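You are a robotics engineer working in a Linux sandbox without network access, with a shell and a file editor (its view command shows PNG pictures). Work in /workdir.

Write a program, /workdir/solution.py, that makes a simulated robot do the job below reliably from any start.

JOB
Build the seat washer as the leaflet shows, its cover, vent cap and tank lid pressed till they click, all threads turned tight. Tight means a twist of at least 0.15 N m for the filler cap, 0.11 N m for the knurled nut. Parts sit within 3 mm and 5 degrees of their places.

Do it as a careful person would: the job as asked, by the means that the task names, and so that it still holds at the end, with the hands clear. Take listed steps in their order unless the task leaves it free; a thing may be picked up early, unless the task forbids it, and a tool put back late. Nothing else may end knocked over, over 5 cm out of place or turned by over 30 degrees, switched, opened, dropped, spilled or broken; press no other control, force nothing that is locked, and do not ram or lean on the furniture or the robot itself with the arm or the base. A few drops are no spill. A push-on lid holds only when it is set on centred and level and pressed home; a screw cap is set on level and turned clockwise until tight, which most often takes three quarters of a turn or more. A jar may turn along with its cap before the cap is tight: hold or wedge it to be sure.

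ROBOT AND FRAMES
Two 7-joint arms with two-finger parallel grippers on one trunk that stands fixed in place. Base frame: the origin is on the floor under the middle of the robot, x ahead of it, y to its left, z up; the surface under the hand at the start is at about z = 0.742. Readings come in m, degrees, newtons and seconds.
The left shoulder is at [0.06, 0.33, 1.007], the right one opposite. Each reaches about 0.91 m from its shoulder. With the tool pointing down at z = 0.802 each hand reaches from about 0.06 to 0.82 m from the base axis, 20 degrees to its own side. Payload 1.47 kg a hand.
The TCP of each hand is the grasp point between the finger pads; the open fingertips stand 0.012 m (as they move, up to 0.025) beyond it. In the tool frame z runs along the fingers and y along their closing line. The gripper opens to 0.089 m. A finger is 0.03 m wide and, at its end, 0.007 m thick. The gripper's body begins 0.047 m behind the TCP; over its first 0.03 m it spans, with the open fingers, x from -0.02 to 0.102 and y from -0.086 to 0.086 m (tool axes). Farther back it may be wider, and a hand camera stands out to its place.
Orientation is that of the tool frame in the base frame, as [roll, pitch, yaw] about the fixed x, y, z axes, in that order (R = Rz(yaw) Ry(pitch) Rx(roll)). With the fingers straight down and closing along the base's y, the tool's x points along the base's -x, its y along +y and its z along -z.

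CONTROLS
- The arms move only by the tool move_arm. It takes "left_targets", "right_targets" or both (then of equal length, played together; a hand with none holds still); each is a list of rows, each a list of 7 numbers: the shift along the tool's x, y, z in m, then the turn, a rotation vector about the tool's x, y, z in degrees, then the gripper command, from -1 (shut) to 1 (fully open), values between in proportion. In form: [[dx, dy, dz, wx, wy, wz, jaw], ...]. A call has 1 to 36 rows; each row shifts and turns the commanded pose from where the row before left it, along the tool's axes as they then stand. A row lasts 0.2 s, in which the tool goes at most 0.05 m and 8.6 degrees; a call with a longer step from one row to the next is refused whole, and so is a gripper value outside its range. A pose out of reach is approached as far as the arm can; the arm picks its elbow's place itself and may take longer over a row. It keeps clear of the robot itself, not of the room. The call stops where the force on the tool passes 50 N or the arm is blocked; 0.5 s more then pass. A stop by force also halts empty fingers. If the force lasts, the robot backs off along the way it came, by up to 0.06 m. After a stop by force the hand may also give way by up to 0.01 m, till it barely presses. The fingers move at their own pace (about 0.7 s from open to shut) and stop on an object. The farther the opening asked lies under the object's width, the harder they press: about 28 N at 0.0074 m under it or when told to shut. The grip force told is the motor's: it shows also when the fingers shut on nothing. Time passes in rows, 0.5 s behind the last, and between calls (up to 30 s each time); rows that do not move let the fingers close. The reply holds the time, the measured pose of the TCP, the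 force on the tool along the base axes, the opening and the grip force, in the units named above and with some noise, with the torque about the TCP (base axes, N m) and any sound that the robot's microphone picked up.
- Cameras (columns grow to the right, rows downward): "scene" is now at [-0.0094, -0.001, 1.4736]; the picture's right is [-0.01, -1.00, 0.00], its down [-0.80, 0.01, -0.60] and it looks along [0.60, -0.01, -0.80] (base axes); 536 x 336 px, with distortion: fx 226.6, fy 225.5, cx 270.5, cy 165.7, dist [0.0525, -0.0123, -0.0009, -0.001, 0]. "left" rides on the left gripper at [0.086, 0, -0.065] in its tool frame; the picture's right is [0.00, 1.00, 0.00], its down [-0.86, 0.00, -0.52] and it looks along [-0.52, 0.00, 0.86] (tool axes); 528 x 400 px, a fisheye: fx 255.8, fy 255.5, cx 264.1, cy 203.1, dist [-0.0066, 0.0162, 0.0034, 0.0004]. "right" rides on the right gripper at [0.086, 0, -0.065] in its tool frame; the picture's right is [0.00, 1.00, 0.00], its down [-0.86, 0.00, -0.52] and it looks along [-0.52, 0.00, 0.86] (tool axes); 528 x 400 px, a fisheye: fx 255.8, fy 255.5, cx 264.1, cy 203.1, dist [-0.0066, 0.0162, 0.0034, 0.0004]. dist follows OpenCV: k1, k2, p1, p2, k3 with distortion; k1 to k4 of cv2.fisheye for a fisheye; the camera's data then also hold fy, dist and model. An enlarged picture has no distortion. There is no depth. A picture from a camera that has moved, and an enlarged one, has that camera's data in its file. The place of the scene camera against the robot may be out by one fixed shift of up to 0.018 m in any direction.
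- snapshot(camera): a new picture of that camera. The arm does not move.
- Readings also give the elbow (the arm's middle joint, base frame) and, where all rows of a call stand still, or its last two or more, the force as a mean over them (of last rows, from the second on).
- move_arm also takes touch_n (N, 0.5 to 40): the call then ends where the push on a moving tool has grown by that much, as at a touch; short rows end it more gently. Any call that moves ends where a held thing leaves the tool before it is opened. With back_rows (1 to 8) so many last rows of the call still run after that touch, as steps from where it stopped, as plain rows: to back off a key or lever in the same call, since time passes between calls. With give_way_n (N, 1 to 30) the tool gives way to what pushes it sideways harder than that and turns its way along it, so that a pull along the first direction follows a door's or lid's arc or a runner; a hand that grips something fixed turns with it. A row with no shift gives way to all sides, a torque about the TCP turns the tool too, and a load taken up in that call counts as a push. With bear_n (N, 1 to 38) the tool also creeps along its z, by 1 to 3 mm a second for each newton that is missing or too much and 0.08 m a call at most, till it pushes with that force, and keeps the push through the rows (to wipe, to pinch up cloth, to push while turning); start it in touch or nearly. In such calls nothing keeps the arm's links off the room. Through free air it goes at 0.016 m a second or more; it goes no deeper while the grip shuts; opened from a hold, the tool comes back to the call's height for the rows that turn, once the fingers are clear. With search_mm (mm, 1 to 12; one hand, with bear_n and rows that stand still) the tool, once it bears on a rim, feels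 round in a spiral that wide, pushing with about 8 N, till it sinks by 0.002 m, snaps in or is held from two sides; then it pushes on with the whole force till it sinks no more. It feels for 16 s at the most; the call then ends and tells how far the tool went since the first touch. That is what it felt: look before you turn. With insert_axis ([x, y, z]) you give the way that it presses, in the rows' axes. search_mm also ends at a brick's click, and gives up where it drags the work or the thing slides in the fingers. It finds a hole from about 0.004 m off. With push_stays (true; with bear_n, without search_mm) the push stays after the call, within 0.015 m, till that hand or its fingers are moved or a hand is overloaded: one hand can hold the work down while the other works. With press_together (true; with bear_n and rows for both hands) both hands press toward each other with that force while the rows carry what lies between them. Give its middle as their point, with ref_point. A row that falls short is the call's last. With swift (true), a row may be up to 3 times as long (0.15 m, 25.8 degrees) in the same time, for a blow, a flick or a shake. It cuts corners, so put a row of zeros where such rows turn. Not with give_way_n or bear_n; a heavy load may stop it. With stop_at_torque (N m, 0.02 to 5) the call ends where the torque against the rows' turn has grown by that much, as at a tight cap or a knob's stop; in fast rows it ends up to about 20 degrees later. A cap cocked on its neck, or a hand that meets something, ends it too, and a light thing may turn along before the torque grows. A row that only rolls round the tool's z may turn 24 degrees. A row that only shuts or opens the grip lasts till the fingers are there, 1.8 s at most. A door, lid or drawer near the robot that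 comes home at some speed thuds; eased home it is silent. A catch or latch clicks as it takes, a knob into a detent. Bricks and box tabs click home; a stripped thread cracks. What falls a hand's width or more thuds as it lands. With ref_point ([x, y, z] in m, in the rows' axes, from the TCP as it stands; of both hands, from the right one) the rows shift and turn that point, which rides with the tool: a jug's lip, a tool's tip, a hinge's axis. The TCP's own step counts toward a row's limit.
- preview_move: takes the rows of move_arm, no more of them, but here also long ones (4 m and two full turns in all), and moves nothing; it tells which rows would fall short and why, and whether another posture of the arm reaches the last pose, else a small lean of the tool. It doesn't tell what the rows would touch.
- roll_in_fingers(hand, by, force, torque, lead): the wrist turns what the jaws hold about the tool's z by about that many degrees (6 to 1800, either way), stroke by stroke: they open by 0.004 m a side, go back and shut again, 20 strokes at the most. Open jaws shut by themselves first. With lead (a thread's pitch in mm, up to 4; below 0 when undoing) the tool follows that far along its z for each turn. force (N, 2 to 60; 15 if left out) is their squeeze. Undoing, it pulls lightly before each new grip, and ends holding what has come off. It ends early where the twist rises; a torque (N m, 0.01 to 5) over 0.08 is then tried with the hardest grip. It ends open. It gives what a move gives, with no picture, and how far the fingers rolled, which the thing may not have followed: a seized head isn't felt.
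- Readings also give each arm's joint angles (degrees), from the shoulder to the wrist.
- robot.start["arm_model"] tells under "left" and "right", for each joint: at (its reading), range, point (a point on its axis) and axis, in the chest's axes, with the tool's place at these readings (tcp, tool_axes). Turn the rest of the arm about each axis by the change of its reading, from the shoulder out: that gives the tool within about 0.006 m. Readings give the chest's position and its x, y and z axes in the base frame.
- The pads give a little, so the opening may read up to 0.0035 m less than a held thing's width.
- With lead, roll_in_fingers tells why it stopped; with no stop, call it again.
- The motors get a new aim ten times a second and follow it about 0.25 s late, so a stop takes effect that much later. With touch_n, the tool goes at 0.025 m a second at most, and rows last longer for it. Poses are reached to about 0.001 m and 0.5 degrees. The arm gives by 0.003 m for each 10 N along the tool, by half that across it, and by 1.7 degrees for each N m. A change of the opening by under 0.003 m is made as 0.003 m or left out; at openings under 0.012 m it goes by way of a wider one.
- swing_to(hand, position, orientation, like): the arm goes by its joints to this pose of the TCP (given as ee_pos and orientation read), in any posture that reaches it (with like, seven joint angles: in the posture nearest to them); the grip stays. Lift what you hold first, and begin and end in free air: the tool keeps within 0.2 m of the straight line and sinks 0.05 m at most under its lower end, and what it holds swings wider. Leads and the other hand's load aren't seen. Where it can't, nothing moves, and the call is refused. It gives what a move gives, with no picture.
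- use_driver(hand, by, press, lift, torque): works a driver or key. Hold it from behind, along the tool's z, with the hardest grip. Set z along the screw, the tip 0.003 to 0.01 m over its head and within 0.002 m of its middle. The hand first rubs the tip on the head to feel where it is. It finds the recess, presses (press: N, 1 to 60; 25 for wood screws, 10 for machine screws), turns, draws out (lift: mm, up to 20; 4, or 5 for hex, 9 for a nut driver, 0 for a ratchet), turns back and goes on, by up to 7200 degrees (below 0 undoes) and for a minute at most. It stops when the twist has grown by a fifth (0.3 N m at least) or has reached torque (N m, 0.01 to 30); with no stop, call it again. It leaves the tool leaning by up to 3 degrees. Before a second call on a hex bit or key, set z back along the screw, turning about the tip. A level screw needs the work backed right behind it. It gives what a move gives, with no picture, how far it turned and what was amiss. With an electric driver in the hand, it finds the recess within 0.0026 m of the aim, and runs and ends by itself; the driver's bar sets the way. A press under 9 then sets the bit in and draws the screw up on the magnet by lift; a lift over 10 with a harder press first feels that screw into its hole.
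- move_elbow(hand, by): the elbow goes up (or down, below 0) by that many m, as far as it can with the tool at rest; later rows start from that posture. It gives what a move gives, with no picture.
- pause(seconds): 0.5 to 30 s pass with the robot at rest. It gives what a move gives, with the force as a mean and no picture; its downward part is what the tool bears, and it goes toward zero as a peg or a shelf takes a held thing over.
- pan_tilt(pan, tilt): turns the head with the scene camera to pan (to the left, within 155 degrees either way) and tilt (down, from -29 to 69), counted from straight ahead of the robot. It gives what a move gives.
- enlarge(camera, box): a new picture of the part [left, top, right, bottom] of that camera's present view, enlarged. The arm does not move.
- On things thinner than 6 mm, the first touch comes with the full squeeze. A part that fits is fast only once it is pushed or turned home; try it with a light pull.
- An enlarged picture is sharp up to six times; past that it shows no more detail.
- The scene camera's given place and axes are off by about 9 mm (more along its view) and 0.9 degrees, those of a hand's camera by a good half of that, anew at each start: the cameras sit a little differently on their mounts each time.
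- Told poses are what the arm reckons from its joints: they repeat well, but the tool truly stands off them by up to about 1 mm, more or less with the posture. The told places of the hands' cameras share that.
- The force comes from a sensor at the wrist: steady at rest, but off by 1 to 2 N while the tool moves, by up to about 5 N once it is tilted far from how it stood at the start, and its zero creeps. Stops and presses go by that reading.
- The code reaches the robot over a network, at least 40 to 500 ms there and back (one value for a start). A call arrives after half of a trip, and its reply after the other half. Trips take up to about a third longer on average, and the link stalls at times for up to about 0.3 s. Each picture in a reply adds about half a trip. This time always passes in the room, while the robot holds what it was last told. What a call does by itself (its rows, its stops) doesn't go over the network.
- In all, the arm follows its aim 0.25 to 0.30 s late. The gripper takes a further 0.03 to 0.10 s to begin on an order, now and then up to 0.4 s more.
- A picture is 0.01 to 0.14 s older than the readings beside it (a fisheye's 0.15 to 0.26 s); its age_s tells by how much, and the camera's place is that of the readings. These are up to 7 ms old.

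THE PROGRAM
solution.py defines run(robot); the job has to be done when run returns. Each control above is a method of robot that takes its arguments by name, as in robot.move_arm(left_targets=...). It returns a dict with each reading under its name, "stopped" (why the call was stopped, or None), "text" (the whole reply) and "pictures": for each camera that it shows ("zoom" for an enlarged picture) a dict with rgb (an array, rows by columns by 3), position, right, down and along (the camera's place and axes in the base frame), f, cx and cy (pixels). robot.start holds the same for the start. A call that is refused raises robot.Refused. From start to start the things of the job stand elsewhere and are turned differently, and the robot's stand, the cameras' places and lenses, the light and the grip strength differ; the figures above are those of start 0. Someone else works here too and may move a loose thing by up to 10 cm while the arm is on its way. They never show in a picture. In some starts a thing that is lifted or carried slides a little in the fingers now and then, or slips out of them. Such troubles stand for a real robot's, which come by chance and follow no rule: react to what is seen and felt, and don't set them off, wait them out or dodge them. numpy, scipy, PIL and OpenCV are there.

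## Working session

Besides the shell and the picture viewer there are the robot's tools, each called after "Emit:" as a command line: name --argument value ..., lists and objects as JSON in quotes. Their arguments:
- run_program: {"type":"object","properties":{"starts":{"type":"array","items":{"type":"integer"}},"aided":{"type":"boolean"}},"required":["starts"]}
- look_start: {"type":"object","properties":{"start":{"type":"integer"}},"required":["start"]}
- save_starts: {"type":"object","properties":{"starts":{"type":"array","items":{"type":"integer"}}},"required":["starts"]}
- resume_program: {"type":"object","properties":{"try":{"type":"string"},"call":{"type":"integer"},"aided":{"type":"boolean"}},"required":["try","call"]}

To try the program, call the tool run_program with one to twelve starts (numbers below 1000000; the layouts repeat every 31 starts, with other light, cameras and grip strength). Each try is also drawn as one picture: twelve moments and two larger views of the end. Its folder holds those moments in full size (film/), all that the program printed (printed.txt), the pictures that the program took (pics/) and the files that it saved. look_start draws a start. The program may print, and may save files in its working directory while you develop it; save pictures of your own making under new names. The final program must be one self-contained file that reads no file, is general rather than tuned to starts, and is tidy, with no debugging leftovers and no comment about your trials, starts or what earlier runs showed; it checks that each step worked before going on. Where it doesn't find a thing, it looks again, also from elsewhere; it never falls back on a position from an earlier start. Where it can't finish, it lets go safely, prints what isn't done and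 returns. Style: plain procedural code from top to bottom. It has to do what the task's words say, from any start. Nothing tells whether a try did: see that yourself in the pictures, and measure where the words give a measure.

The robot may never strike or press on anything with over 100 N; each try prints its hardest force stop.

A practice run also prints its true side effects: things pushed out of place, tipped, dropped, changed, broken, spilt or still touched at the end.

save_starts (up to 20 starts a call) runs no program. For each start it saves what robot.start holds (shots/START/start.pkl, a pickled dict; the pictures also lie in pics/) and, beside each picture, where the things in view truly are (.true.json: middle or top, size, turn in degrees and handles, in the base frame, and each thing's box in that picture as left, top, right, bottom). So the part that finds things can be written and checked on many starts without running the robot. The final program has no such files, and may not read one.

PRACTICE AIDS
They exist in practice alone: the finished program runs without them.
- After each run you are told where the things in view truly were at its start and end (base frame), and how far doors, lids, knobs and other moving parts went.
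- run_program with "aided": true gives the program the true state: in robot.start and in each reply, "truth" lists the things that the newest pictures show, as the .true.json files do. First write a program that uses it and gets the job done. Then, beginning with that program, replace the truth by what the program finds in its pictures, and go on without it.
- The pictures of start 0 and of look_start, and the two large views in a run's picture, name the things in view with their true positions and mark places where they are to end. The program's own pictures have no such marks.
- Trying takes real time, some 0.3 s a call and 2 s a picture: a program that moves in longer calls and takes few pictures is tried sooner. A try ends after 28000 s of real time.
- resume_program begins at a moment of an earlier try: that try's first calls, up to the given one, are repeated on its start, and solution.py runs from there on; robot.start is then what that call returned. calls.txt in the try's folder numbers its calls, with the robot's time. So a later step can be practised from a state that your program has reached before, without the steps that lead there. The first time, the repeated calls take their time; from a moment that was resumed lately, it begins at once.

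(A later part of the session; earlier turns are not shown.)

```bash
cd /workdir; cat src/d_motion.py src/e_looking.py
```

```text
# ---------------------------------------------------------------- moving the arms

SIDE = {"left": 1, "right": -1}
HIGH = 250    # the height over the table at which an empty hand travels
OVER_ALL = 130   # the height at which it clears any loose part
now = {}      # the robot, its last reply, the cameras' mounts, the openings asked for, what is held, what is fast
things = {}   # name -> kind, pose and whether it has been fitted to the washer


class Trouble(Exception):
    """A step went wrong and has to be tried afresh."""


def call(control, **arguments):
    reply = getattr(now["robot"], control)(**arguments)
    if "clock" in reply:
        now["reply"] = reply
    sounds = str(reply.get("heard") or "")
    now["catches"] += sounds.count("snap") - sounds.count("pop")
    if "snap" in sounds and now["step"] in CLICKS:
        now["fast"].add(now["step"])
    return reply


def aim(hand):
    """The pose that the hand was last told, which its rows count from; it follows that more truly than it reads."""
    told = now["told"].get(hand)
    return told if told is not None and miss(hand, told) < 1.6 else tool(hand)


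def tool(hand):
    pose = shift(*np.array(now["reply"][hand + "_ee_pos"]) * 1000)
    pose[:3, :3] = Rotation.from_euler("xyz", now["reply"][hand + "_orientation"], degrees=True).as_matrix()
    return pose


def opening(hand):
    return now["reply"][hand + "_finger_gap"] * 1000


def shoulder(hand):
    return np.array([60, 330 * SIDE[hand], 1007])


def pointing(heading, tilt):
    """The fingers down with the camera toward the heading, and tilted to point that way."""
    return turn(Z * heading) @ turn(-Y * tilt) @ turn(X * 180)


def outward(hand, poses):
    """The bearing of the wrist from the shoulder."""
    return bearing((poses[..., :3, 3] - 247 * poses[..., :3, 2] - shoulder(hand)).T)


def wrist_roll(hand, poses):
    """How far the hand is rolled from the middle of its range, where the camera faces outward."""
    return wrap(bearing(poses[..., :3, 1].T) + 90 - outward(hand, poses))


def spare_reach(hand, poses):
    along = poses[..., :3, 2]
    to_wrist = poses[..., :3, 3] - 247 * along - shoulder(hand)
    height = (to_wrist * along).sum(-1)
    return 648.9 - np.hypot(np.linalg.norm(to_wrist - height[..., None] * along, axis=-1) - 76, height)


def leaned(hand, pose):
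    """The pose, leaned outward about the TCP as far as it takes to reach it."""
    axis = np.cross(unit((pose[:3, 3] - shoulder(hand)) * (1, 1, 0)), Z)
    for _ in range(40):
        if spare_reach(hand, pose) > 6:
            break
        pose = turn(axis, pose[:3, 3]) @ pose
    return pose


def roll_between(hand, start, end):
    """The turn about the upright from one pose to another, the way round that keeps the wrist off its stop."""
    roll = wrist_roll(hand, end) - wrist_roll(hand, start) + outward(hand, end) - outward(hand, start)
    return roll if abs(wrap(roll)) > 40 else wrap(roll)


def between(hand, start, end, share):
    roll = roll_between(hand, start, end)
    pose = turn(Z * roll * share) @ turn(turn_of(turn(-Z * roll) @ end @ inverse(start)) * share) @ start
    pose[:3, 3] = start[:3, 3] + share * (end[:3, 3] - start[:3, 3])
    return pose


def way(hand, start, end, step, bend):
    """The poses of the rows from start to end, at most step and bend apart."""
    count = int(max(np.linalg.norm(end[:3, 3] - start[:3, 3]) / step, abs(roll_between(hand, start, end)) / bend)) + 1
    while True:
        poses = [start] + [leaned(hand, between(hand, start, end, k / count)) for k in range(1, count)] + [end]
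        if count > 100 or all(np.linalg.norm(turn_of(b @ inverse(a))) < bend for a, b in zip(poses, poses[1:])):
            return poses[1:]
        count += 1


def row(hand, change=np.eye(4)):
    jaw = np.clip(2 * now["asked"][hand] / FULLY_OPEN - 1, -1, 1)
    return [float(value) for value in (*change[:3, 3] / 1000, *turn_of(change), jaw)]


def move(hand, *goals, step=45, bend=8.4, rest=0, **options):
    """Moves through the goals, then rests for some rows. Returns the reply."""
    poses = [aim(hand)]
    for goal in goals:
        poses += way(hand, poses[-1], goal, step, bend)
    rows = [row(hand, inverse(a) @ b) for a, b in zip(poses, poses[1:])] + [row(hand)] * rest
    for first in range(0, len(rows), 36):
        reply = call("move_arm", **{hand + "_targets": rows[first:first + 36]}, **options)
        if reply["stopped"]:
            break
    now["told"][hand] = None if reply["stopped"] else poses[-1]
    return reply


def miss(hand, goal):
    """How far the tool is from the goal, counting a degree as a millimetre."""
    change = inverse(tool(hand)) @ goal
    return np.linalg.norm(np.r_[change[:3, 3], turn_of(change)])


def go(hand, *goals, step=45, within=2, **options):
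    """Moves through free air and makes sure that the tool has come that near the last goal."""
    for _ in range(3):
        stopped = move(hand, *goals, step=step, rest=2, **options)["stopped"]
        if now["held"] and not holding(now["held"].hand, now["held"].pinch):
            raise Trouble("it slipped out of the fingers")
        if stopped and "left the tool" not in stopped:
            now["lost"] = "base"
            raise Trouble("the arm was stopped on its way")
        if not stopped:
            goals = goals[-1:]
            if miss(hand, goals[0]) < within:
                return
    if miss(hand, goals[-1]) > within + 2:
        raise Trouble("the arm can't reach there")


def lower(hand, *goals):
    """Lowers the open fingers, feeling for what might be in their way."""
    move(hand, *goals, step=5, rest=2, touch_n=5)
    if miss(hand, goals[-1]) > 3:
        raise Trouble("the fingers met something")


def holding(hand, pinch):
    least = max(pinch.width - pinch.squeeze - 1, 0.65 * pinch.width - 2)
    return least < opening(hand) < pinch.width + 3 and now["reply"][hand + "_grasp_force"] > 0.5


def grip(hand, *gaps):
    """Sets the fingers to one opening after the other and lets them come to rest."""
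    rows = []
    for now["asked"][hand] in gaps:
        rows += [row(hand)] * 2
    call("move_arm", **{hand + "_targets": rows + [row(hand)]})


def take_hold(hand, pinch, gently=True):
    """Shuts the fingers on something; gently, they first slow down just short of it."""
    gap = pinch.width - pinch.squeeze
    grip(hand, *([max(pinch.width + 2, 13), gap] if gently else [gap]))
    for _ in range(3):
        if now["reply"]["stopped"] or not holding(hand, pinch):   # they may not have come to rest yet
            grip(hand, gap)
    if not holding(hand, pinch):
        grip(hand, max(pinch.width, opening(hand)) + 8)
        raise Trouble("the fingers missed it")


def raised(pose, by):
    return shift(z=by) @ pose


def at_height(hand, pose, height):
    return leaned(hand, raised(pose, FLOOR + height - pose[2, 3]))


def withdraw(hand):
    """Takes the empty hand straight up to where it can travel."""
    if tool(hand)[2, 3] < FLOOR + HIGH - 10:
        height = max(HIGH, tool(hand)[2, 3] - FLOOR + 60)
        go(hand, leaned(hand, raised(tool(hand), 60)), at_height(hand, tool(hand), height), within=20)


def swing_to(hand, pose):
    """Swings the hand by its joints to a pose, with the elbow up. Returns whether the arm found a way."""
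    like = [-SIDE[hand] * outward(hand, pose), -10, 0, 100, 0, 60, SIDE[hand] * wrist_roll(hand, pose)]
    orientation = Rotation.from_matrix(pose[:3, :3]).as_euler("xyz", degrees=True)
    try:
        call("swing_to", hand=hand, position=(pose[:3, 3] / 1000).tolist(), orientation=orientation.tolist(),
             like=[float(angle) for angle in like])
    except now["robot"].Refused:
        return False
    now["told"][hand] = pose
    return True


def swing(hand, pose):
    """Takes the empty hand high over the table to a pose, if need be in several stages."""
    withdraw(hand)
    for share in (0.5, 0.35, 0.65, 0.2):
        if swing_to(hand, pose):
            return
        swing_to(hand, leaned(hand, between(hand, tool(hand), pose, share)))
    go(hand, pose)


def park(hand):
    pose = shift(380, 500 * SIDE[hand], FLOOR + 300) @ pointing(0, 14)
    if miss(hand, pose) > 30:
        swing(hand, pose)


def other(hand):
    return "left" if hand == "right" else "right"


def take_turn(hand):
    """Gets the other hand out of this one's way."""
    park(other(hand))
# ---------------------------------------------------------------- looking

FOUND, PLAINLY, CLEARLY = 0.4, 0.53, 0.75   # shares of a model's edges that a close look shows
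SOFT = ("seal", "foam", "boot")             # the kinds that give in the fingers


def enlarged(hand, box, rows=None):
    zoom = call("enlarge", camera=hand, box=[int(side) for side in box])["pictures"]["zoom"]
    return develop({"rgb": zoom["rgb"][:rows], "f": zoom["f"], "centre": np.array([zoom["cx"], zoom["cy"]]),
                    "camera": tool(hand) @ now["mount"][hand], "tool": tool(hand), "gap": opening(hand),
                    "mat": now["mat"].get(hand)})


def wide(hand):
    """A wide picture of what lies beyond the fingers. It also tells how the mat looks to that camera."""
    picture = enlarged(hand, (114, 0, 414, 300), 436)
    picture["mat"] = now["mat"][hand] = mat_colour(picture)
    return picture


def look(hand, point, size):
    """A picture round a point, size pixels of the fisheye wide."""
    local = carry(inverse(tool(hand) @ now["mount"][hand]), point)
    middle = (264, 203) + 256 * unit(local[:2]) * np.arctan2(np.hypot(*local[:2]), local[2])
    corner_at = np.clip(middle - size / 2, 0, (528 - size, 400 - size))
    return enlarged(hand, [*corner_at, *corner_at + size])


def calibrate(hand):
    """Finds where the camera truly sits on the hand, from the outline of the fingers at two openings."""
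    now["mount"][hand] = CAMERA_MOUNT
    for x in (560, 620, 680):
        views = []
        for gap, box in ((20, (199, 180, 329, 310)), (FULLY_OPEN, (124, 190, 404, 400))):
            grip(hand, gap)
            views.append((dict(enlarged(hand, box), camera=CAMERA_MOUNT), hand_shape(opening(hand))))
        share, mount = mount_from(views)
        if share > CLEARLY:
            now["mount"][hand] = mount
            return
        swing(hand, shift(x, 250 * SIDE[hand], FLOOR + HIGH) @ pointing(0, 30))
    raise Trouble(f"the {hand} camera doesn't show the fingers")


def mount_from(views):
    """The share of the fingers' edges that the views show, and the camera's pose on the hand that fits them best."""
    best = (0, np.eye(4))
    for depth in np.arange(-30, 31, 2.0):
        right, down, _ = CAMERA_MOUNT[:3, :3].T
        pose = shift(*unit(Z * fingertip(20) - CAMERA_MOUNT[:3, 3]) * depth)
        _, pose = sweep([views[0][0]], views[0][1], [pose], grid(0.8, (right, 20), (down, 20)), 0.8, None)
        pose, share, _ = refine(views, pose, (8, 8, 8, 0.8, 0.8, 0.8), None, expected=np.eye(4),
                                windows=(1.5, 1.5, 1.0, 0.6, 0.4, 0.3))
        if share > best[0]:
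            best = (share, pose)
    return best[0], FINGER_OFFSET @ inverse(best[1]) @ CAMERA_MOUNT


def body(name):
    return SHAPES[things[name]["kind"]], things[name]["pose"]


def bodies(*without):
    return [body(name) for name in things if name not in without]


def middle_of(name):
    model, pose = body(name)
    return carry(pose, Z * model["height"] / 2)


def relocate(name, pose):
    """Puts a thing at a new pose in the robot's mind; what is fitted to the base goes with it."""
    change = pose @ inverse(things[name]["pose"])
    things[name]["pose"] = pose
    if name == "base":
        for thing in things.values():
            if thing["fitted"]:
                thing["pose"] = change @ thing["pose"]


def sight(picture, name, reach, slack, least=0, step=0.7):
    """Looks for a thing within reach of where it is thought to be. Returns the share of its edges that were found."""
    model, pose = body(name)
    others = bodies(name)
    _, found = sweep([picture], model, [pose], grid(step, (X, reach), (Y, reach)), step, others)
    expected = shift(*(found - pose)[:3, 3] * (reach > 2)) @ pose
    found, share, count = refine([(picture, model)], found, slack, others, expected=expected)
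    if count < 20 or share < max(least, FOUND):
        return 0
    relocate(name, found)
    return share


def sight_askew(picture, name, poses, rise, least):
    """Looks for a part that leans, or stands up to rise higher than in one of the poses."""
    model, others = SHAPES[things[name]["kind"]], bodies(name)
    poses = [turn(turn(Z * heading)[:3, 0] * lean, carry(pose, Z * model["height"] / 2)) @ pose for pose in poses
             for lean in (0, 8, 16, 24) for heading in range(0, 360, 45 if lean else 360)]
    _, pose = sweep([picture], model, poses, grid(1.3, (X, 7), (Y, 7), (Z, rise / 2 + 2)) + Z * rise / 2, 1.3, others)
    pose, share, count = refine([(picture, model)], pose, (3, 3, 3, 6, 6, 3), others, windows=(2, 1.5, 1, 0.6, 0.4))
    if count < 20 or share < max(least, FOUND):
        return 0
    things[name]["pose"] = pose
    return share


def sight_held(picture, name, in_hand):
    """Finds how a part sits in the fingers; it may have slid along them or turned between them."""
    kind, others, hand_pose = things[name]["kind"], bodies(name), picture["tool"]
    squash = np.diag([1, min(picture["gap"] / now["held"].pinch.width, 1) if kind in SOFT else 1, 1, 1])
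    views, axes, expected = [(picture, SHAPES[kind])], hand_pose[:3, :3], hand_pose @ squash @ in_hand
    pose, share, _ = refine(views, expected, (0.6, 0.3, 0.5, 0.5, 1, 1), others, axes, expected)
    pad = carry(hand_pose, Z * (fingertip(picture["gap"]) - 8))
    poses = [turn(axes[:, 1] * pitch, pad) @ expected for pitch in range(-24, 25, 4)]
    _, slid = sweep([picture], SHAPES[kind], poses, grid(1, (axes[:, 0], 12), (axes[:, 2], 14)), 1, others)
    slid, slid_share, _ = refine(views, slid, (3, 0.3, 3, 0.5, 4, 1), others, axes)
    against_its_weight = (slid - expected)[2, 3] > 1.5
    if slid_share > share + (0.25 if against_its_weight else 0.08):
        pose, share = slid, slid_share
    things[name]["pose"] = hand_pose @ inverse(squash) @ inverse(hand_pose) @ pose
    things[name]["pose"][:3, :3] = Rotation.from_matrix(things[name]["pose"][:3, :3]).as_matrix()
    return share
```

```bash
cd /workdir; cat src/e_survey.py
```

```text
# ---------------------------------------------------------------- finding the parts on the table
# How each kind looks from above, the easiest to find first: a ring (radius, height) on which it shows one colour,
# that colour (logarithms of red to green, blue to green and brightness, against the mat), and how much it glints.

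LOOKS = {
    "base": (55, 24, (-0.57, 0.18, -0.57), 0.3),
    "clean": (22, 95, (-0.5, 0.44, -0.5), 0.4),
    "cover": (20, 50, (-0.65, 0.18, -0.55), 0.4),
    "waste": (20, 90, (-0.05, 0.1, -0.6), 0.3),
    "lid": (20, 12, (-0.06, 0.17, -0.9), 0.25),
    "boot": (15, 36, (-0.06, 0.17, -1.8), 0.4),
    "cap": (14, 24, (-0.38, 0.66, -0.55), 0.3),
    "foam": (14, 18, (0.04, -0.6, -0.05), 0.25),
    "float": (10, 18, (0.48, -0.5, -0.28), 0.25),
    "seal": (9.5, 8.5, (0.68, -0.09, -0.57), 0.3),
    "vent": (24.5, 22, (-0.04, 0.13, 0.28), 0.25),
    "impeller": (18, 12, (-0.04, 0.12, 0.26), 0.25),
    "motor": (12, 54, (-0.05, 0.14, 0.05), 0.5),
    "strainer": (9, 23, (-0.05, 0.14, -0.15), 0.35),
    "stand": (13.5, 30, (0.15, -0.2, -0.2), 0.35),
    "nut": (7, 13, (0.15, -0.7, -0.3), 0.7),
    "nozzle": (3, 25, (-0.05, 0.14, -0.95), 0.45),
}
TABLE = grid(5, (X, 270), (Y, 500)) + (595, 0, FLOOR)   # the places that the hands can reach
VIEWPOINTS = ([(520, 220), (720, 220), (720, -40), (720, -300), (520, -300), (520, -40)],
              [(620, -400), (620, -170), (620, 80), (620, 340)])
ROUND_ABOUT = [(20, 0), (-80, 90), (110, -90)]          # viewpoints round one place
POSSIBLE, LIKELY, SURE = 0.26, 0.38, 0.42               # merits of a match in wide pictures


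def mat_colour(picture):
    """The logarithms of the mat's colour; it is the warmest of the pale surfaces."""
    spots = np.log(cv2.GaussianBlur(picture["rgb"].astype(np.float32), (0, 0), 1.0) + 8)[::5, ::5].reshape(-1, 3)
    pale = spots[(np.ptp(spots, axis=1) < 0.5) & (spots[:, 1] > np.percentile(spots[:, 1], 90) - 0.5)]
    warmth = pale[:, 1] - pale[:, 2]
    return np.median(pale[warmth >= np.percentile(warmth, 70)], 0)


def colours(picture):
    """The picture's colours measured against the mat."""
    if "colours" not in picture:
        tone = np.log(cv2.GaussianBlur(picture["rgb"].astype(np.float32), (0, 0), 1.0) + 8) - picture["mat"]
        picture["colours"] = np.dstack([tone[..., 0] - tone[..., 1], tone[..., 2] - tone[..., 1], tone.mean(2)])
    return picture["colours"]


def colour_match(picture, kind, tolerance=(1, 1, 1)):
    """For each pixel, how near its colour is to that of a kind of part."""
    colour, glint = LOOKS[kind][2:]
    leeway = np.array([0.06 + 0.25 * abs(colour[0]), 0.06 + 0.25 * abs(colour[1]), glint]) * tolerance
    return np.exp(-np.square((colours(picture) - colour) / leeway).sum(2) / 2).astype(np.float32)


def beyond_area(points):
    low, high = now["area"]
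    return np.linalg.norm(np.maximum(np.maximum(low - points[..., :2], points[..., :2] - high), 0), axis=-1)


def likeness(pictures, kind, points, radius):
    """For each point, how far a ring round it shows a patch of the colour of that kind of part."""
    spots = points[:, None] + np.vstack([ring(radius, 0, 8), ring(SHAPES[kind]["radius"] + 12, 0, 8)])[:, :3]
    total, count = 0, 0.5
    for picture in pictures:
        at = pixels(picture, spots)
        seen, found = in_frame(picture, at[:, :8]).all(1), sample(colour_match(picture, kind), at)
        total, count = total + seen * (found[:, :8].mean(1) - 0.5 * found[:, 8:].mean(1)), count + seen
    return np.maximum(total / count, 0) * np.exp(-(beyond_area(points) / 110) ** 2)


def strongest(patch, points, size):
    """The strength and the middle of the strongest patch of colour, which is then wiped out."""
    strength, middle = patch.max(), points[patch.argmax()]
    for _ in range(3):
        near = np.linalg.norm((points - middle)[:, :2], axis=1) < size + 4
        middle = np.average(points[near], 0, patch[near] ** 2 + 1e-9)
    patch[near | (patch == strength)] = 0
    return strength, middle


def on_its_side(model):
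    return shift(z=model["radius"]) @ turn(Y * 90) @ shift(z=-model["height"] / 2)


def postures(kind, spacing):
    """The ways in which a part can rest on a place, turned in steps of about that many mm at its rim."""
    model = SHAPES[kind]
    yaws = np.linspace(0, 360, 2 * int(np.pi * model["radius"] / spacing), endpoint=False)
    if kind == "base":
        return [turn(Z * yaw) for yaw in yaws]
    if kind == "cover":
        return [np.eye(4)] + [turn(Z * yaw) @ on_its_side(model) for yaw in yaws]
    if kind in OBLONG:
        return [turn(Z * yaw) for yaw in yaws[yaws < 180]]
    return [np.eye(4)]


def search(pictures, kind, places, others):
    """The likeliest pose of a part at one of the places, beside the things already known, and its merit."""
    model, (radius, height, _, _) = SHAPES[kind], LOOKS[kind]
    patch = likeness(pictures, kind, places + Z * height, radius)
    for other_model, pose in others:
        if not (kind == "nozzle" and other_model is SHAPES["stand"]):
            live = np.flatnonzero(patch > 0.02)
            gaps = distance(other_model["solids"], carry(inverse(pose), places[live] + Z * 6))
            patch[live[gaps < radius]] = 0
    size = model["height"] / 2 if kind == "cover" else model["radius"]
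    step, reach = max(2, size / 30), min(5 + size / 4, 25)
    shifts, rests = grid(step, (X, reach), (Y, reach)), postures(kind, 2.5 * step)
    best, least = (0, None), max(0.04, patch.max() / 5)
    for batch in range(8):
        guesses = []
        while patch.max() > least and len(guesses) < min(60 / len(rests), 3 + 4 * batch):
            strength, place = strongest(patch, places, size)
            poses = [shift(*place) @ rest for rest in rests]
            guesses.append((sweep(pictures, model, poses, shifts, step, None)[0] * strength ** 0.3, strength, poses))
        for _, strength, poses in sorted(guesses, key=lambda guess: -guess[0])[:2]:
            _, rough = sweep(pictures, model, poses, shifts, step)
            fine, share, count = refine([(picture, model) for picture in pictures], rough, (5, 5, 2, 0.3, 0.3, 8), others,
                                        windows=(2 * step, 1.5 * step, 2, 1.5))
            was, middle = carry(rough, Z * model["height"] / 2), carry(fine, Z * model["height"] / 2)
            pose = shift(*(middle - was)[:2]) @ turn(Z * turn_of(fine @ inverse(rough))[2], was) @ rough
            best = max(best, (share * strength ** 0.3 * min(1, count / 60), pose), key=lambda found: found[0])
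        if best[0] > SURE + 0.06 * max(2 - batch, 0):
            break
    return best


def kind_of(name):
    return name.split()[-1]


def redness(pictures, point):
    return sum(sample(colours(picture), pixels(picture, point[None]))[0, 0] for picture in pictures)


def turn_end_for_end(pictures, slack, windows, margin=1):
    """Tells by its lip which way round the cover lies. Returns whether that is not as it was thought."""
    model, pose = body("cover")
    merits = []
    for way_round in [pose] + [pose @ shift(z=length) @ turn(X * 180) for length in (90, 97, 104)]:
        way_round, share, count = refine([(picture, model) for picture in pictures], way_round, slack, bodies("cover"), windows=windows)
        lip = carry(way_round, ring(21, 102)[:, :3])
        tints = np.concatenate([sample(colours(picture), pixels(picture, lip))[in_frame(picture, pixels(picture, lip)), 0]
                                for picture in pictures] + [[0]])
        merits.append((count * (share - 0.4) * np.mean(tints < LOOKS["cover"][2][0] / 2), way_round))
    if DEBUG: note('   ends', [round(merit[0], 1) for merit in merits])
    merit, way_round = max(merits[1:], key=lambda found: found[0])
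    if merit > margin * max(merits[0][0], 0):
        things["cover"]["pose"] = way_round
        return True
    return False


def find(name, pictures, places, least):
    """Searches the pictures for a loose thing and notes its pose if the match is good enough."""
    others = [body(known) for known in things if known != name and not things[known]["fitted"]]
    merit, pose = search(pictures, kind_of(name), places, others)
    if merit <= least:
        return False
    if name == "base":   # its ends look alike: the red switch tells them apart, and later how it stood before
        pose = max(pose, pose @ turn(Z * 180), key=lambda way_round: way_round[:3, 0] @ things[name]["pose"][:3, 0]
                   if name in things else redness(pictures, carry(way_round, (*SWITCH, 28))))
    if name == "nozzle" and "stand" in things and np.linalg.norm((pose - things["stand"]["pose"])[:2, 3]) < 12:
        pose = shift(z=5) @ pose
    things.setdefault(name, {"kind": kind_of(name), "pose": pose, "fitted": False})
    relocate(name, pose)
    if name == "cover" and lying(pose):
        turn_end_for_end(pictures, (5, 5, 1, 0.3, 0.3, 4), (4, 3, 2, 1.5))
    return True


def places_round(name):
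    return grid(5, (X, 140), (Y, 140)) + (*middle_of(name)[:2], FLOOR)


def hover(hand, x, y):
    """Takes a hand's camera high over a place on the table."""
    pose = pointing(0, 14)
    pose[:3, 3] = (np.clip(x, 440, 740), y, FLOOR + 358) - pose[:3, :3] @ CAMERA_MOUNT[:3, 3]
    take_turn(hand)
    swing(hand, leaned(hand, pose))
    grip(hand, FULLY_OPEN)


def overview(x, y):
    hand = "left" if y > 90 else "right"
    hover(hand, x, y)
    return wide(hand)


def views_round(point, size=None):
    """Pictures of a point from three sides, wide ones unless a size is given."""
    hand, pictures = "left" if point[1] > 0 else "right", []
    for offset in ROUND_ABOUT:
        hover(hand, *point[:2] + offset)
        pictures.append(look(hand, point, size) if size else wide(hand))
    return pictures


def survey():
    """Finds everything on the table; for what is in doubt it looks again from other places, and then closely."""
    names = [name for kind in LOOKS for name in (("first seal", "second seal") if kind == "seal" else (kind,))]
    now["area"], pictures = (TABLE[:, :2].min(0), TABLE[:, :2].max(0)), []
    for viewpoints in VIEWPOINTS:
        if all(name in things or name == "stand" for name in names):
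            break
        pictures += [overview(*viewpoint) for viewpoint in viewpoints]
        for name in names:
            if name not in things and find(name, pictures, TABLE, POSSIBLE if name == "stand" else LIKELY):
                note_area()
    if not ("base" in things or find("base", pictures, TABLE, POSSIBLE)):
        raise Trouble("the base is nowhere to be seen")
    for step in STEPS:
        if step.name not in things and find_fallen(step.name, pictures, TABLE):
            note_area()


def note_area():
    """Once most things are known, notes the area over which they are spread."""
    if len(things) > 9:
        middles = np.array([middle_of(name)[:2] for name in things])
        now["area"] = (middles.min(0) - 30, middles.max(0) + 30)


def any_way_up(kind):
    """The ways in which a part can be turned about its middle, about 15 degrees apart."""
    return [turn(Z * heading) @ turn(Y * lean) @ turn(Z * spin) @ shift(z=-SHAPES[kind]["height"] / 2)
            for lean in range(0, 91 if kind in EITHER_WAY else 181, 15)
            for heading in np.linspace(0, 360, int(23.5 * np.sin(np.radians(lean))) + 1, endpoint=False)
            for spin in range(0, 180 if kind in OBLONG else 1, 30 if lean % 180 else 15)]


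def gap_to(others, points):
    """How far points are from the table and the things on it."""
    return np.min([points[:, 2] - FLOOR] + [distance(model["solids"], carry(inverse(pose), points)) for model, pose in others], 0)


def best_few(pictures, model, poses, shifts, step, count):
    """The poses that match best, each at its best shift."""
    matches = sorted((sweep(pictures, model, [pose], shifts, step) for pose in poses), key=lambda match: -match[0])
    return [pose for _, pose in matches[:count]]


def either_way(pictures, kind, pose, others, windows):
    """Fits a part near a pose, and also turned over; the better fit shows more edges than chance would."""
    model, fits = SHAPES[kind], []
    for _ in range(2):
        fits.append(refine([(picture, model) for picture in pictures], pose, (4, 4, 4, 8, 8, 8), others, windows=windows))
        pose = fits[0][0] @ turn(Y * 180, Z * TURNING_POINTS.get(kind, model["height"] / 2))
    if kind in EITHER_WAY:
        return min(fits, key=lambda fit: lean_of(fit[0]))
    return max(fits, key=lambda fit: fit[2] * (fit[1] - 0.2))


def search_fallen(pictures, kind, middle, others):
    """The likeliest pose of a part that rests any way up near a point, and the share of its edges that were found."""
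    model, size = SHAPES[kind], span(SHAPES[kind])
    pictures = [dict(picture, gate=colour_match(picture, kind, (1.7, 1.7, 3))) for picture in pictures]
    step, poses = max(1.5, size / 10), [shift(*middle) @ way_up for way_up in any_way_up(kind)]
    on_table = [raised(pose, FLOOR + 1 - lowest(model, pose)) for pose in poses]
    guesses = (best_few(pictures, model, on_table, grid(step, (X, size + 6), (Y, size + 6)), step, 20)
               + best_few(pictures, model, poses, grid(step, (X, 5 * step), (Y, 5 * step), (Z, 5 * step)), step, 20))
    step, fits = 0.7 * step, []
    nudges = [np.eye(4)] + [turn(sign * 5 * axis, Z * model["height"] / 2) for sign in (1, -1) for axis in (X, Y, Z)]
    shifts = grid(step, (X, step), (Y, step), (Z, 2 * step))
    guesses = [sweep(pictures, model, [pose @ nudge for nudge in nudges], shifts, step) for pose in guesses]
    for _, pose in sorted(guesses, key=lambda guess: -guess[0])[:10]:
        pose, share, count = either_way(pictures, kind, pose, others, (2 * step, 1.5 * step, step, 1.5, 1, 0.7))
        twin = any(body is model and np.linalg.norm((place - pose)[:3, 3]) < 10 for body, place in others)
        if -7 < gap_to(others, carry(pose, model["edges"][:, :3])).min() < 8 and not twin:
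            fits.append((count * (share - 0.25), share * min(1, count / 100), pose))
    return max(fits, key=lambda fit: fit[0], default=(0, 0, None))[1:]


def rested(model, pose):
    """The pose of a part that is near the table, set down on it."""
    if lowest(model, pose) > FLOOR + 7:
        return pose
    if lean_of(pose) < 6:
        return levelled(raised(pose, FLOOR - pose[2, 3]))
    return raised(pose, FLOOR - lowest(model, pose))


def find_fallen(name, pictures, places):
    """Looks closely at the patches of a part's colour, for it may have toppled or landed on something."""
    kind, others, best = kind_of(name), bodies(name), (0, None)
    points, size = (places[::2, None] + Z * np.arange(5, 170, 10)[:, None]).reshape(-1, 3), span(SHAPES[kind])
    points = points[np.abs(gap_to(others, points) - size / 2 - 3) < size / 2]
    patch = likeness(pictures, kind, points, 0.6 * LOOKS[kind][0])
    middles = [middle for strength, middle in (strongest(patch, points, size) for _ in range(5)) if strength > 0.05]
    if name in things and places is not TABLE:
        middles.insert(2, middle_of(name))
    for middle in middles:
        if best[0] < CLEARLY - 0.1:
            closer = views_round(middle, min(2.2 * size + 70, 220))
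            best = max(best, search_fallen(closer, kind, middle, others), key=lambda found: found[0])
    if best[0] > PLAINLY - 0.05:
        things[name] = {"kind": kind, "pose": rested(SHAPES[kind], best[1]), "fitted": False}
    return best[0] > PLAINLY - 0.05


def seek(name):
    """Looks for a thing that isn't where it was: first round that place, then all over the table."""
    pictures, can_fall = [], name != "base"
    if name in things:
        places, pictures = places_round(name), views_round(middle_of(name))
        keep_track(pictures[0], name)
        if find_fallen(name, pictures, places) if can_fall else find(name, pictures, places, SURE):
            return
    pictures += [overview(*viewpoint) for viewpoint in VIEWPOINTS[0]]
    if not (can_fall and find_fallen(name, pictures, TABLE) or find(name, pictures, TABLE, POSSIBLE)):
        raise Trouble("it is nowhere to be seen")


def keep_track(picture, but=None):
    """Notes the new places of loose things that have been moved. Returns whether there are any."""
    moved = False
    for name in [name for name in things if not things[name]["fitted"] and name != but]:
        model, pose = body(name)
        if in_frame(picture, pixels(picture, middle_of(name))) and len(outline(picture, model, pose, bodies(name))) > 40:
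            _, pose = sweep([picture], model, [pose], grid(2, (X, 6), (Y, 6)), 2)
            share = refine([(picture, model)], pose, (3, 3, 2, 0.3, 0.3, 3), bodies(name), windows=(4, 2, 1.5))[1]
            before = middle_of(name)
            if share < 0.5 and find(name, [picture], places_round(name), max(share + 0.1, SURE)):
                moved |= np.linalg.norm(middle_of(name) - before) > 8
    return moved
```

```bash
cd /workdir; cat t34.py; cat dev.py; cat x3.py; cat x4.py; cat build.py; cat ed.py
```

```text
exec(open('drops.py').read())
S=[s for s in samples() if s['c'] is not None and s['c'][2]>700];part=int(sys.argv[1]);only=[int(a) for a in sys.argv[2:]]
for i,s in list(enumerate(S))[part::2]:
    if only and i not in only: continue
    pose=pickle.load(open('/tmp/fallen%d.pkl'%i,'rb'));name=s['name'];k=kind_of(name)
    if i in(28,72): continue
    restore(rawpic(s['run'],s['ids'][-1]));pose=rested(SHAPES[k],pose);things[name]['pose']=pose
    if lean_of(pose)<1 and pose[2,3]<743: continue
    step=[x for x in STEPS if x.name==name][0]
    for d in STEPS[:STEPS.index(step)]:
        things.setdefault(d.name,dict(kind=kind_of(d.name)));things[d.name].update(pose=place_of(d),fitted=True)
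    for n in list(things):
        if n not in(name,'base') and n!=step.parent and gap_to([body(n)],carry(pose,SHAPES[k]['edges'][:,:3])+Z*0.01*0).min() if 0 else distance(body(n)[0]['solids'],carry(inverse(body(n)[1])@pose,SHAPES[k]['edges'][:,:3])).min()<-4: del things[n]
    t=time.time();out=[]
    for _ in range(5):
        try: plan,final=plan_step(step)
        except Trouble: out.append('NONE');break
        out.append('%s%.0f'%('' if plan.name==name else plan.name+':',plan.cost)+('' if final else '>%.0f'%lean_of(plan.goal))+'B'*(plan.back>0))
        if final: break
        things[plan.name]['pose']=plan.goal
    else: out.append('LOOP')
    print(i,k,'t%.0f'%lean_of(pose),'low%.0f'%(lowest(SHAPES[k],pose)-FLOOR),pose[:2,3].round(),' '.join(out),'%.0fs'%(time.time()-t),flush=True)

# ================================================================ development hooks
import pickle, time, base64, traceback, os
np.set_printoptions(precision=2, suppress=True, linewidth=170)
DEV = {"calls": 0, "pics": 0, "truth": {}, "items": {}}
LOG = open("log.txt", "w")
def note(*a):
    LOG.write(' '.join(map(str, a)) + '\n'); LOG.flush()
def pstr(T): return '%s tilt %.1f yaw %.1f' % (T[:3, 3].round(2), angle_between(T[:3, 2], Z), bearing(T[:3, 0]))
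def dstr(a, b):
    d = inverse(a) @ b
    return 'd%s r%s' % ((b - a)[:3, 3].round(2), turn_of(b @ inverse(a)).round(2))
_call = call
def call(control, **k):
    DEV["calls"] += 1
    try:
        r = _call(control, **k)
    except Exception as e:
        note('#%d' % DEV["calls"], control, 'REFUSED', e); raise
    if r.get("truth"): DEV["truth"] = r["truth"]
    if "clock" in r:
        h = k.get("hand") or ("left" if "left_targets" in k else "right" if "right_targets" in k else DEV.get("hand", "left"))
        DEV["hand"] = h
        opts = {a: (np.round(b, 2).tolist() if isinstance(b, list) else b) for a, b in k.items() if a not in ("hand", "position", "orientation", "like") and not a.endswith("_targets")}
        extra = {a: b for a, b in r.items() if a not in DEV["keys"] and "joints allow" not in a and not a.startswith("stopped") and "mean force" not in a}
        note('#%d' % DEV["calls"], '%.0fs' % r["clock"], control[:5], h[0].upper(), len(k.get(h + "_targets", "")), opts or '', (np.array(r[h + "_ee_pos"]) * 1000).round(1).tolist(),
             'F', r[h + "_contact_force"], 'Tz', r[h + "_wrist_torque"][2], 'g %.1f' % (r[h + "_finger_gap"] * 1000), r[h + "_grasp_force"],
             ('J%s' % np.round(r[h + "_joint angles"]).astype(int).tolist()) if len(k.get(h + "_targets", "123456789")) > 8 and control != "pause" else '', (r["stopped"] or '').replace("the force on the tool changed by as much as was asked","TOUCH").split("; the commanded")[0], extra or '')
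    return r
_enlarged = enlarged
def enlarged(hand, box, rows=None):
    p = _enlarged(hand, box, rows); DEV["pics"] += 1; p["id"] = DEV["calls"]; p["hand"] = hand
    ok, png = cv2.imencode('.png', p["rgb"])
    pickle.dump(dict({k: v for k, v in p.items() if k not in ("tone", "fields", "noise", "rgb")}, png=png, things=pickle.loads(pickle.dumps(things)), truth=DEV["truth"],
                     now=plain_now()), open("p%04d.pkl" % p["id"], "wb"))
    note('#%d' % DEV["calls"], 'picture', hand)
    return p
def plain_now():
    d = {k: v for k, v in now.items() if k not in ("robot", "reply")}
    if d.get("held"): d["held"] = tuple(tuple(x) if isinstance(x, tuple) else x for x in d["held"])
    return d
def _mark(picture, name):
    if "id" in picture:
        with open("p%04d.pkl" % picture["id"], "ab") as f: pickle.dump((name, things[name]["pose"]), f)
def _mark2(picture, pose):
    if "id" in picture:
        with open("p%04d.pkl" % picture["id"], "ab") as f: pickle.dump(("base", pose), f)
_askew = sight_askew
def sight_askew(picture, name, *a, **k):
    s = _askew(picture, name, *a, **k); note('   askew', name, round(s, 2), pstr(things[name]["pose"])); _mark(picture, name); return s
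_sight = sight
def sight(picture, name, *a, **k):
    before = things[name]["pose"]; s = _sight(picture, name, *a, **k)
    note('   sight', name, s if not isinstance(s, float) else round(s, 2), dstr(before, things[name]["pose"]), pstr(things[name]["pose"])); _mark(picture, name)
    return s
_sight_held = sight_held
def sight_held(picture, name, in_hand, *a, **k):
    s = _sight_held(picture, name, in_hand, *a, **k); d = inverse(picture["tool"]) @ things[name]["pose"]
    note('   held', name, s if not isinstance(s, float) else round(s, 2), dstr(in_hand, d)); _mark(picture, name)
    return s
def checkpoint(tag, **extra):
    note('=== checkpoint', tag, 'call', DEV["calls"])
    pickle.dump(dict(now=plain_now(), things=things, calls=DEV["calls"], extra=extra), open("state_%s.pkl" % tag.replace(' ', '_'), "wb"))
def dev_begin(robot):
    DEV["keys"] = set(robot.start) | {"truth", "taken"}
    DEV["keys"] = {k for k in DEV["keys"] if k.startswith(("left_", "right_", "chest", "head")) or k in ("stopped", "text", "clock", "pictures", "arm_model", "truth")}
    if RESUME:
        s = pickle.loads(base64.b64decode(RESUME)); now.update(s["now"]); things.update(s["things"]); DEV["calls"] = s["calls"]
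        now.update(robot=robot, reply=robot.start)
        if not isinstance(now["fast"], set):
            now["fast"] = {st.name for st in STEPS if st.fastening and things.get(st.name, {}).get("fitted")}
            now.update(catches=len(now["fast"] & set(CLICKS)), step=None, failed=[])
        if now["held"]: now["held"] = Plan(*now["held"])._replace(pinch=Pinch(*now["held"][3]))
        return s["extra"]
TRUE = {"washer base": "base", "clean tank": "clean", "strainer": "strainer", "waste tank": "waste", "float": "float", "motor boot": "boot", "motor": "motor", "impeller": "impeller",
        "foam filter": "foam", "brush nozzle": "nozzle", "filler cap": "cap", "tank lid": "lid", "knurled nut": "nut", "motor cover": "cover", "tank seal": "seal", "vent cap": "vent"}

DEBUG = True
def true_of(kind, near):
    c = [t for t in DEV["truth"] if TRUE.get(t["name"]) == kind]
    return min(c, key=lambda t: np.linalg.norm(np.array(t["centre"]) * 1000 - near)) if c else None
def true_note(name):
    t = true_of(things[name]["kind"], middle_of(name))
    if t: note('      true-minus-mine', name, (np.array(t["centre"]) * 1000 - middle_of(name)).round(1), 'true', t["centre"], 'tilt', t["tilt"], 'yaw', t["yaw"])
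def _wrap(fname, before=None, after=None):
    f = globals()[fname]
    def g(*a, **k):
        if before: before(*a, **k)
        r = f(*a, **k)
        if after: after(r, *a, **k)
        return r
    globals()[fname] = g
def _plan_note(r, step):
    p, final = r
    note('PLAN', p.name, 'final' if final else 'RELAY', '%.0f' % p.cost, p.hand, 'pinch', p.pinch.width, 'back', p.back, 'tilt %.0f' % angle_between(p.hold[:3, 2], -Z), 'from', p.start[:3, 3].round(), 'roll %.0f' % wrist_roll(p.hand, p.start @ p.hold), 'to', p.goal[:3, 3].round(), 'roll %.0f' % wrist_roll(p.hand, p.goal @ p.hold))
_wrap('plan_step', after=_plan_note)
_wrap('fit', before=lambda step: checkpoint(step.name, first=STEPS.index(step)))
_wrap('search', after=lambda r, P, kind, *a: note('   search', kind, len(P), '%.2f' % r[0], '' if r[1] is None else pstr(r[1])))
_wrap('see_held', after=lambda r, p: true_note(now["held"].name))
_wrap('sight_loose', after=lambda r, p, name: true_note(name))
_wrap('check_seated', after=lambda r, step, *a: true_note(step.name))
_wrap('press', after=lambda r, *a, **k: now["held"] and note('   pressed', now["held"].name, [dstr(place_of(s, held_pose()), held_pose()) for s in STEPS if s.name == now["held"].name]))
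_wrap('stroke', after=lambda r, *a, **k: note('   stroke', r))
_wrap('calibrate', after=lambda r, h: note('mount', h, dstr(CAMERA_MOUNT, now["mount"][h])))
_wrap('search_fallen', after=lambda r, P, kind, middle, *a: note('   fallen', kind, middle.round(), '%.2f' % r[0], '' if r[1] is None else pstr(r[1])))
_wrap('seek', before=lambda name: note('SEEK', name), after=lambda r, name: (note('   sought', name, pstr(things[name]["pose"])), true_note(name)))
_wrap('ease_in', after=lambda r, step, seat: note('   eased', step.name, None if r is None else dstr(seat, r)))
_print = print
def print(*a):
    _print(*a); note('!!!', *a)
_run = run
def run(robot):
    try:
        extra = dev_begin(robot)
        if not RESUME: return _run(robot)
        for step in STEPS[extra["first"]:LAST]: fit(step)
        if LAST == 99: check_catches()
        clear_hands()
    except Exception as e:
        note(traceback.format_exc()); _print('CRASH', repr(e)[:200])
LAST = 99

def true_pose_guess(name):
    t = true_of(things[name]["kind"], tool(DEV["hand"])[:3, 3])
    return t
def run(robot):
    dev_begin(robot)
    things.clear()
    now.update(robot=robot, reply=robot.start, mount={}, told={}, asked=dict.fromkeys(SIDE, FULLY_OPEN), held=None, lost=None, fast=None, heard="")
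    rng = np.random.default_rng(int(abs(robot.start["left_ee_pos"][0] * 1e4 + robot.start["right_ee_pos"][1] * 1e6)))
    for hand in SIDE: calibrate(hand)
    survey()
    checkpoint("survey", first=0)
    names = [s.name for s in STEPS if s.name in things and s.name != "second seal"]
    rng.shuffle(names)
    done = 0
    for name in names:
        if done >= 9: break
        try:
            clear_hands(); now["lost"] = None
            step = [s for s in STEPS if s.name == name][0]
            start = things[name]["pose"]
            plan = plan_move(name, start, start if not lying(start) else shift(*middle_of(name)[:2], FLOOR), 20, bodies(name))
            if plan.cost > 45: continue
            pick(plan); hand = plan.hand
            a = tool(hand); go(hand, leaned(hand, raised(a, 30)), step=15, within=99)
            top = leaned(hand, raised(a, rng.uniform(125, 145)))
            target = things["base"]["pose"][:3, 3] + things["base"]["pose"][:3, 0] * rng.choice([-94, 0, 94])
            end = leaned(hand, shift(*(target - a[:3, 3])[:2]) @ top)
            poses = [aim(hand)]
            for goal in (top, end): poses += way(hand, poses[-1], goal, 45, 8.4)
            k = int(rng.integers(3, max(len(poses) - 1, 4))) if rng.random() < 0.5 else int(rng.integers(3, 5))
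            rows = []
            for i, (p, q) in enumerate(zip(poses, poses[1:])):
                if i >= k: now["asked"][hand] = plan.pinch.width + 10
                rows.append(row(hand, inverse(p) @ q))
            now["asked"][hand] = plan.pinch.width + 10
            call("move_arm", **{hand + "_targets": rows[:k + 3] + [row(hand)] * 3}); now["told"][hand] = None
            now["held"] = None; last = tool(hand)[:3, 3]
            call("pause", seconds=2)
            withdraw(hand); done += 1
            hand = "left" if last[1] > 0 else "right"
            def over(x, y):
                pose = pointing(0, 14)
                pose[:3, 3] = (np.clip(x, 440, 740), y, FLOOR + 358) - pose[:3, :3] @ CAMERA_MOUNT[:3, 3]
                take_turn(hand); swing(hand, leaned(hand, pose))
                if now["asked"][hand] < 80: grip(hand, FULLY_OPEN)
            ids = []; t = None; noise = rng.normal(0, 3, 3)
            for offset in ROUND_ABOUT:
                over(*last[:2] + offset)
                w = wide(hand)
                t = true_of(things[name]["kind"], last)
                c = np.array(t["centre"]) * 1000 if t else last * (1, 1, 0) + Z * 755
                z = look(hand, c + noise, min(1.8 * span(body(name)[0]) + 70, 220) if t else 220)
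                ids += [w["id"], z["id"]]
            note("DROP", name, "|", ids, "|", last.round().tolist(), "|", t and (t["centre"], t["tilt"], t["yaw"]), "| from", start[:3, 3].round().tolist(), "k", k, len(poses))
            if t:
                half = body(name)[0]["height"] / 2
                things[name]["pose"] = shift(*c) @ turn(Z * t["yaw"]) @ turn(Y * t["tilt"]) @ shift(z=-half)
                if c[2] < 700: del things[name]
            else: things[name]["pose"] = shift(*last[:2], FLOOR)
        except (Trouble, robot.Refused) as e:
            note("!!!", name, e)
        except Exception:
            note(traceback.format_exc())
    clear_hands()

def run(robot):
    dev_begin(robot)
    things.clear()
    now.update(robot=robot, reply=robot.start, mount={}, mat={}, told={}, failed=[],
               asked=dict.fromkeys(SIDE, FULLY_OPEN), step=None, held=None, lost=None, fast=set(), catches=0)
    for hand in SIDE: calibrate(hand)
    survey()
    def rd(hand, r=None): return '%.1f@%.1f%s' % (opening(hand), now["reply"][hand + "_grasp_force"], 'L' if now["reply"]["stopped"] else '')
    for name, ways in (("foam", {"A": (2, -10), "B": (3, 0, -3.3, -6.6, -10), "C": (2, -30), "D": (2, -16)}), ("first seal", {"A": (2, -2.8), "B": (6.5, 3.4, 0.3, -2.8), "D": (2, -5)})):
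        step = [s for s in STEPS if s.name == name][0]
        plan = plan_move(name, things[name]["pose"], things[name]["pose"], 8, bodies(name))
        hand, w = plan.hand, plan.pinch.width
        take_turn(hand); grasp = plan.start @ plan.hold
        swing(hand, at_height(hand, grasp, HIGH)); grip(hand, w + LEEWAY)
        go(hand, raised(grasp, 25))
        for rep in range(3):
            try: sight_loose(look(hand, middle_of(name), 200), name)
            except Trouble: break
            grasp = squared(things[name]["pose"], things[name]["kind"]) @ plan.hold
            for key, gaps in ways.items():
                move(hand, grasp, step=5, rest=2, touch_n=5)
                grip(hand, *[w + g for g in gaps]); out = [rd(hand)]
                for _ in range(4):
                    call("move_arm", **{hand + "_targets": [row(hand)]}); out.append(rd(hand))
                move(hand, raised(grasp, 14), step=15, rest=2); out.append('up ' + rd(hand))
                if now["reply"][hand + "_grasp_force"] > 0.5: move(hand, grasp, step=5, rest=1)
                grip(hand, w + LEEWAY)
                note('TRIAL', name, key, ' '.join(out))
            go(hand, raised(grasp, 25))
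        withdraw(hand)
"""build.py [exp.py|-] [run_dir tag]   (no arguments: the final program)"""
import glob,sys,base64,pickle
src='\n\n'.join(open(f).read().rstrip('\n')+'\n' for f in sorted(glob.glob('/workdir/src/[a-z]_*.py')))
if len(sys.argv)>1:
    st=None
    if len(sys.argv)>3:
        raw=open(f'/workdir/runs/{sys.argv[2]}/state_{sys.argv[3]}.pkl','rb').read();d=pickle.loads(raw);d['calls']=int(sys.argv[4]) if len(sys.argv)>4 else d['calls'];raw=pickle.dumps(d);st=base64.b64encode(raw).decode();print('resume at call',pickle.loads(raw)['calls'])
    src+='\nRESUME=%r\n'%st+open('/workdir/dev.py').read()
    if sys.argv[1]!='-': src+=open(sys.argv[1]).read()
else:
    src=''.join(l for l in src.splitlines(True) if 'if DEBUG:' not in l)
compile(src,'solution.py','exec');open('/workdir/solution.py','w').write(src);print(src.count('\n'),'lines')
def sub(f,a,b):
    f='/workdir/src/'+[x for x in __import__('os').listdir('/workdir/src') if x.startswith(f)][0]
    s=open(f).read();assert s.count(a)==1,(f,a,s.count(a));open(f,'w').write(s.replace(a,b))
def redef(f,name,new):
    import re
    f='/workdir/src/'+[x for x in __import__('os').listdir('/workdir/src') if x.startswith(f)][0]
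    s=open(f).read();m=re.search(r'^def %s\(.*?(?=^\S|\Z)'%name,s,re.S|re.M);assert m,name
    tail=m.group(0)[len(m.group(0).rstrip('\n')):]
    open(f,'w').write(s[:m.start()]+(new.strip('\n')+tail if new else '')+s[m.end():])
```

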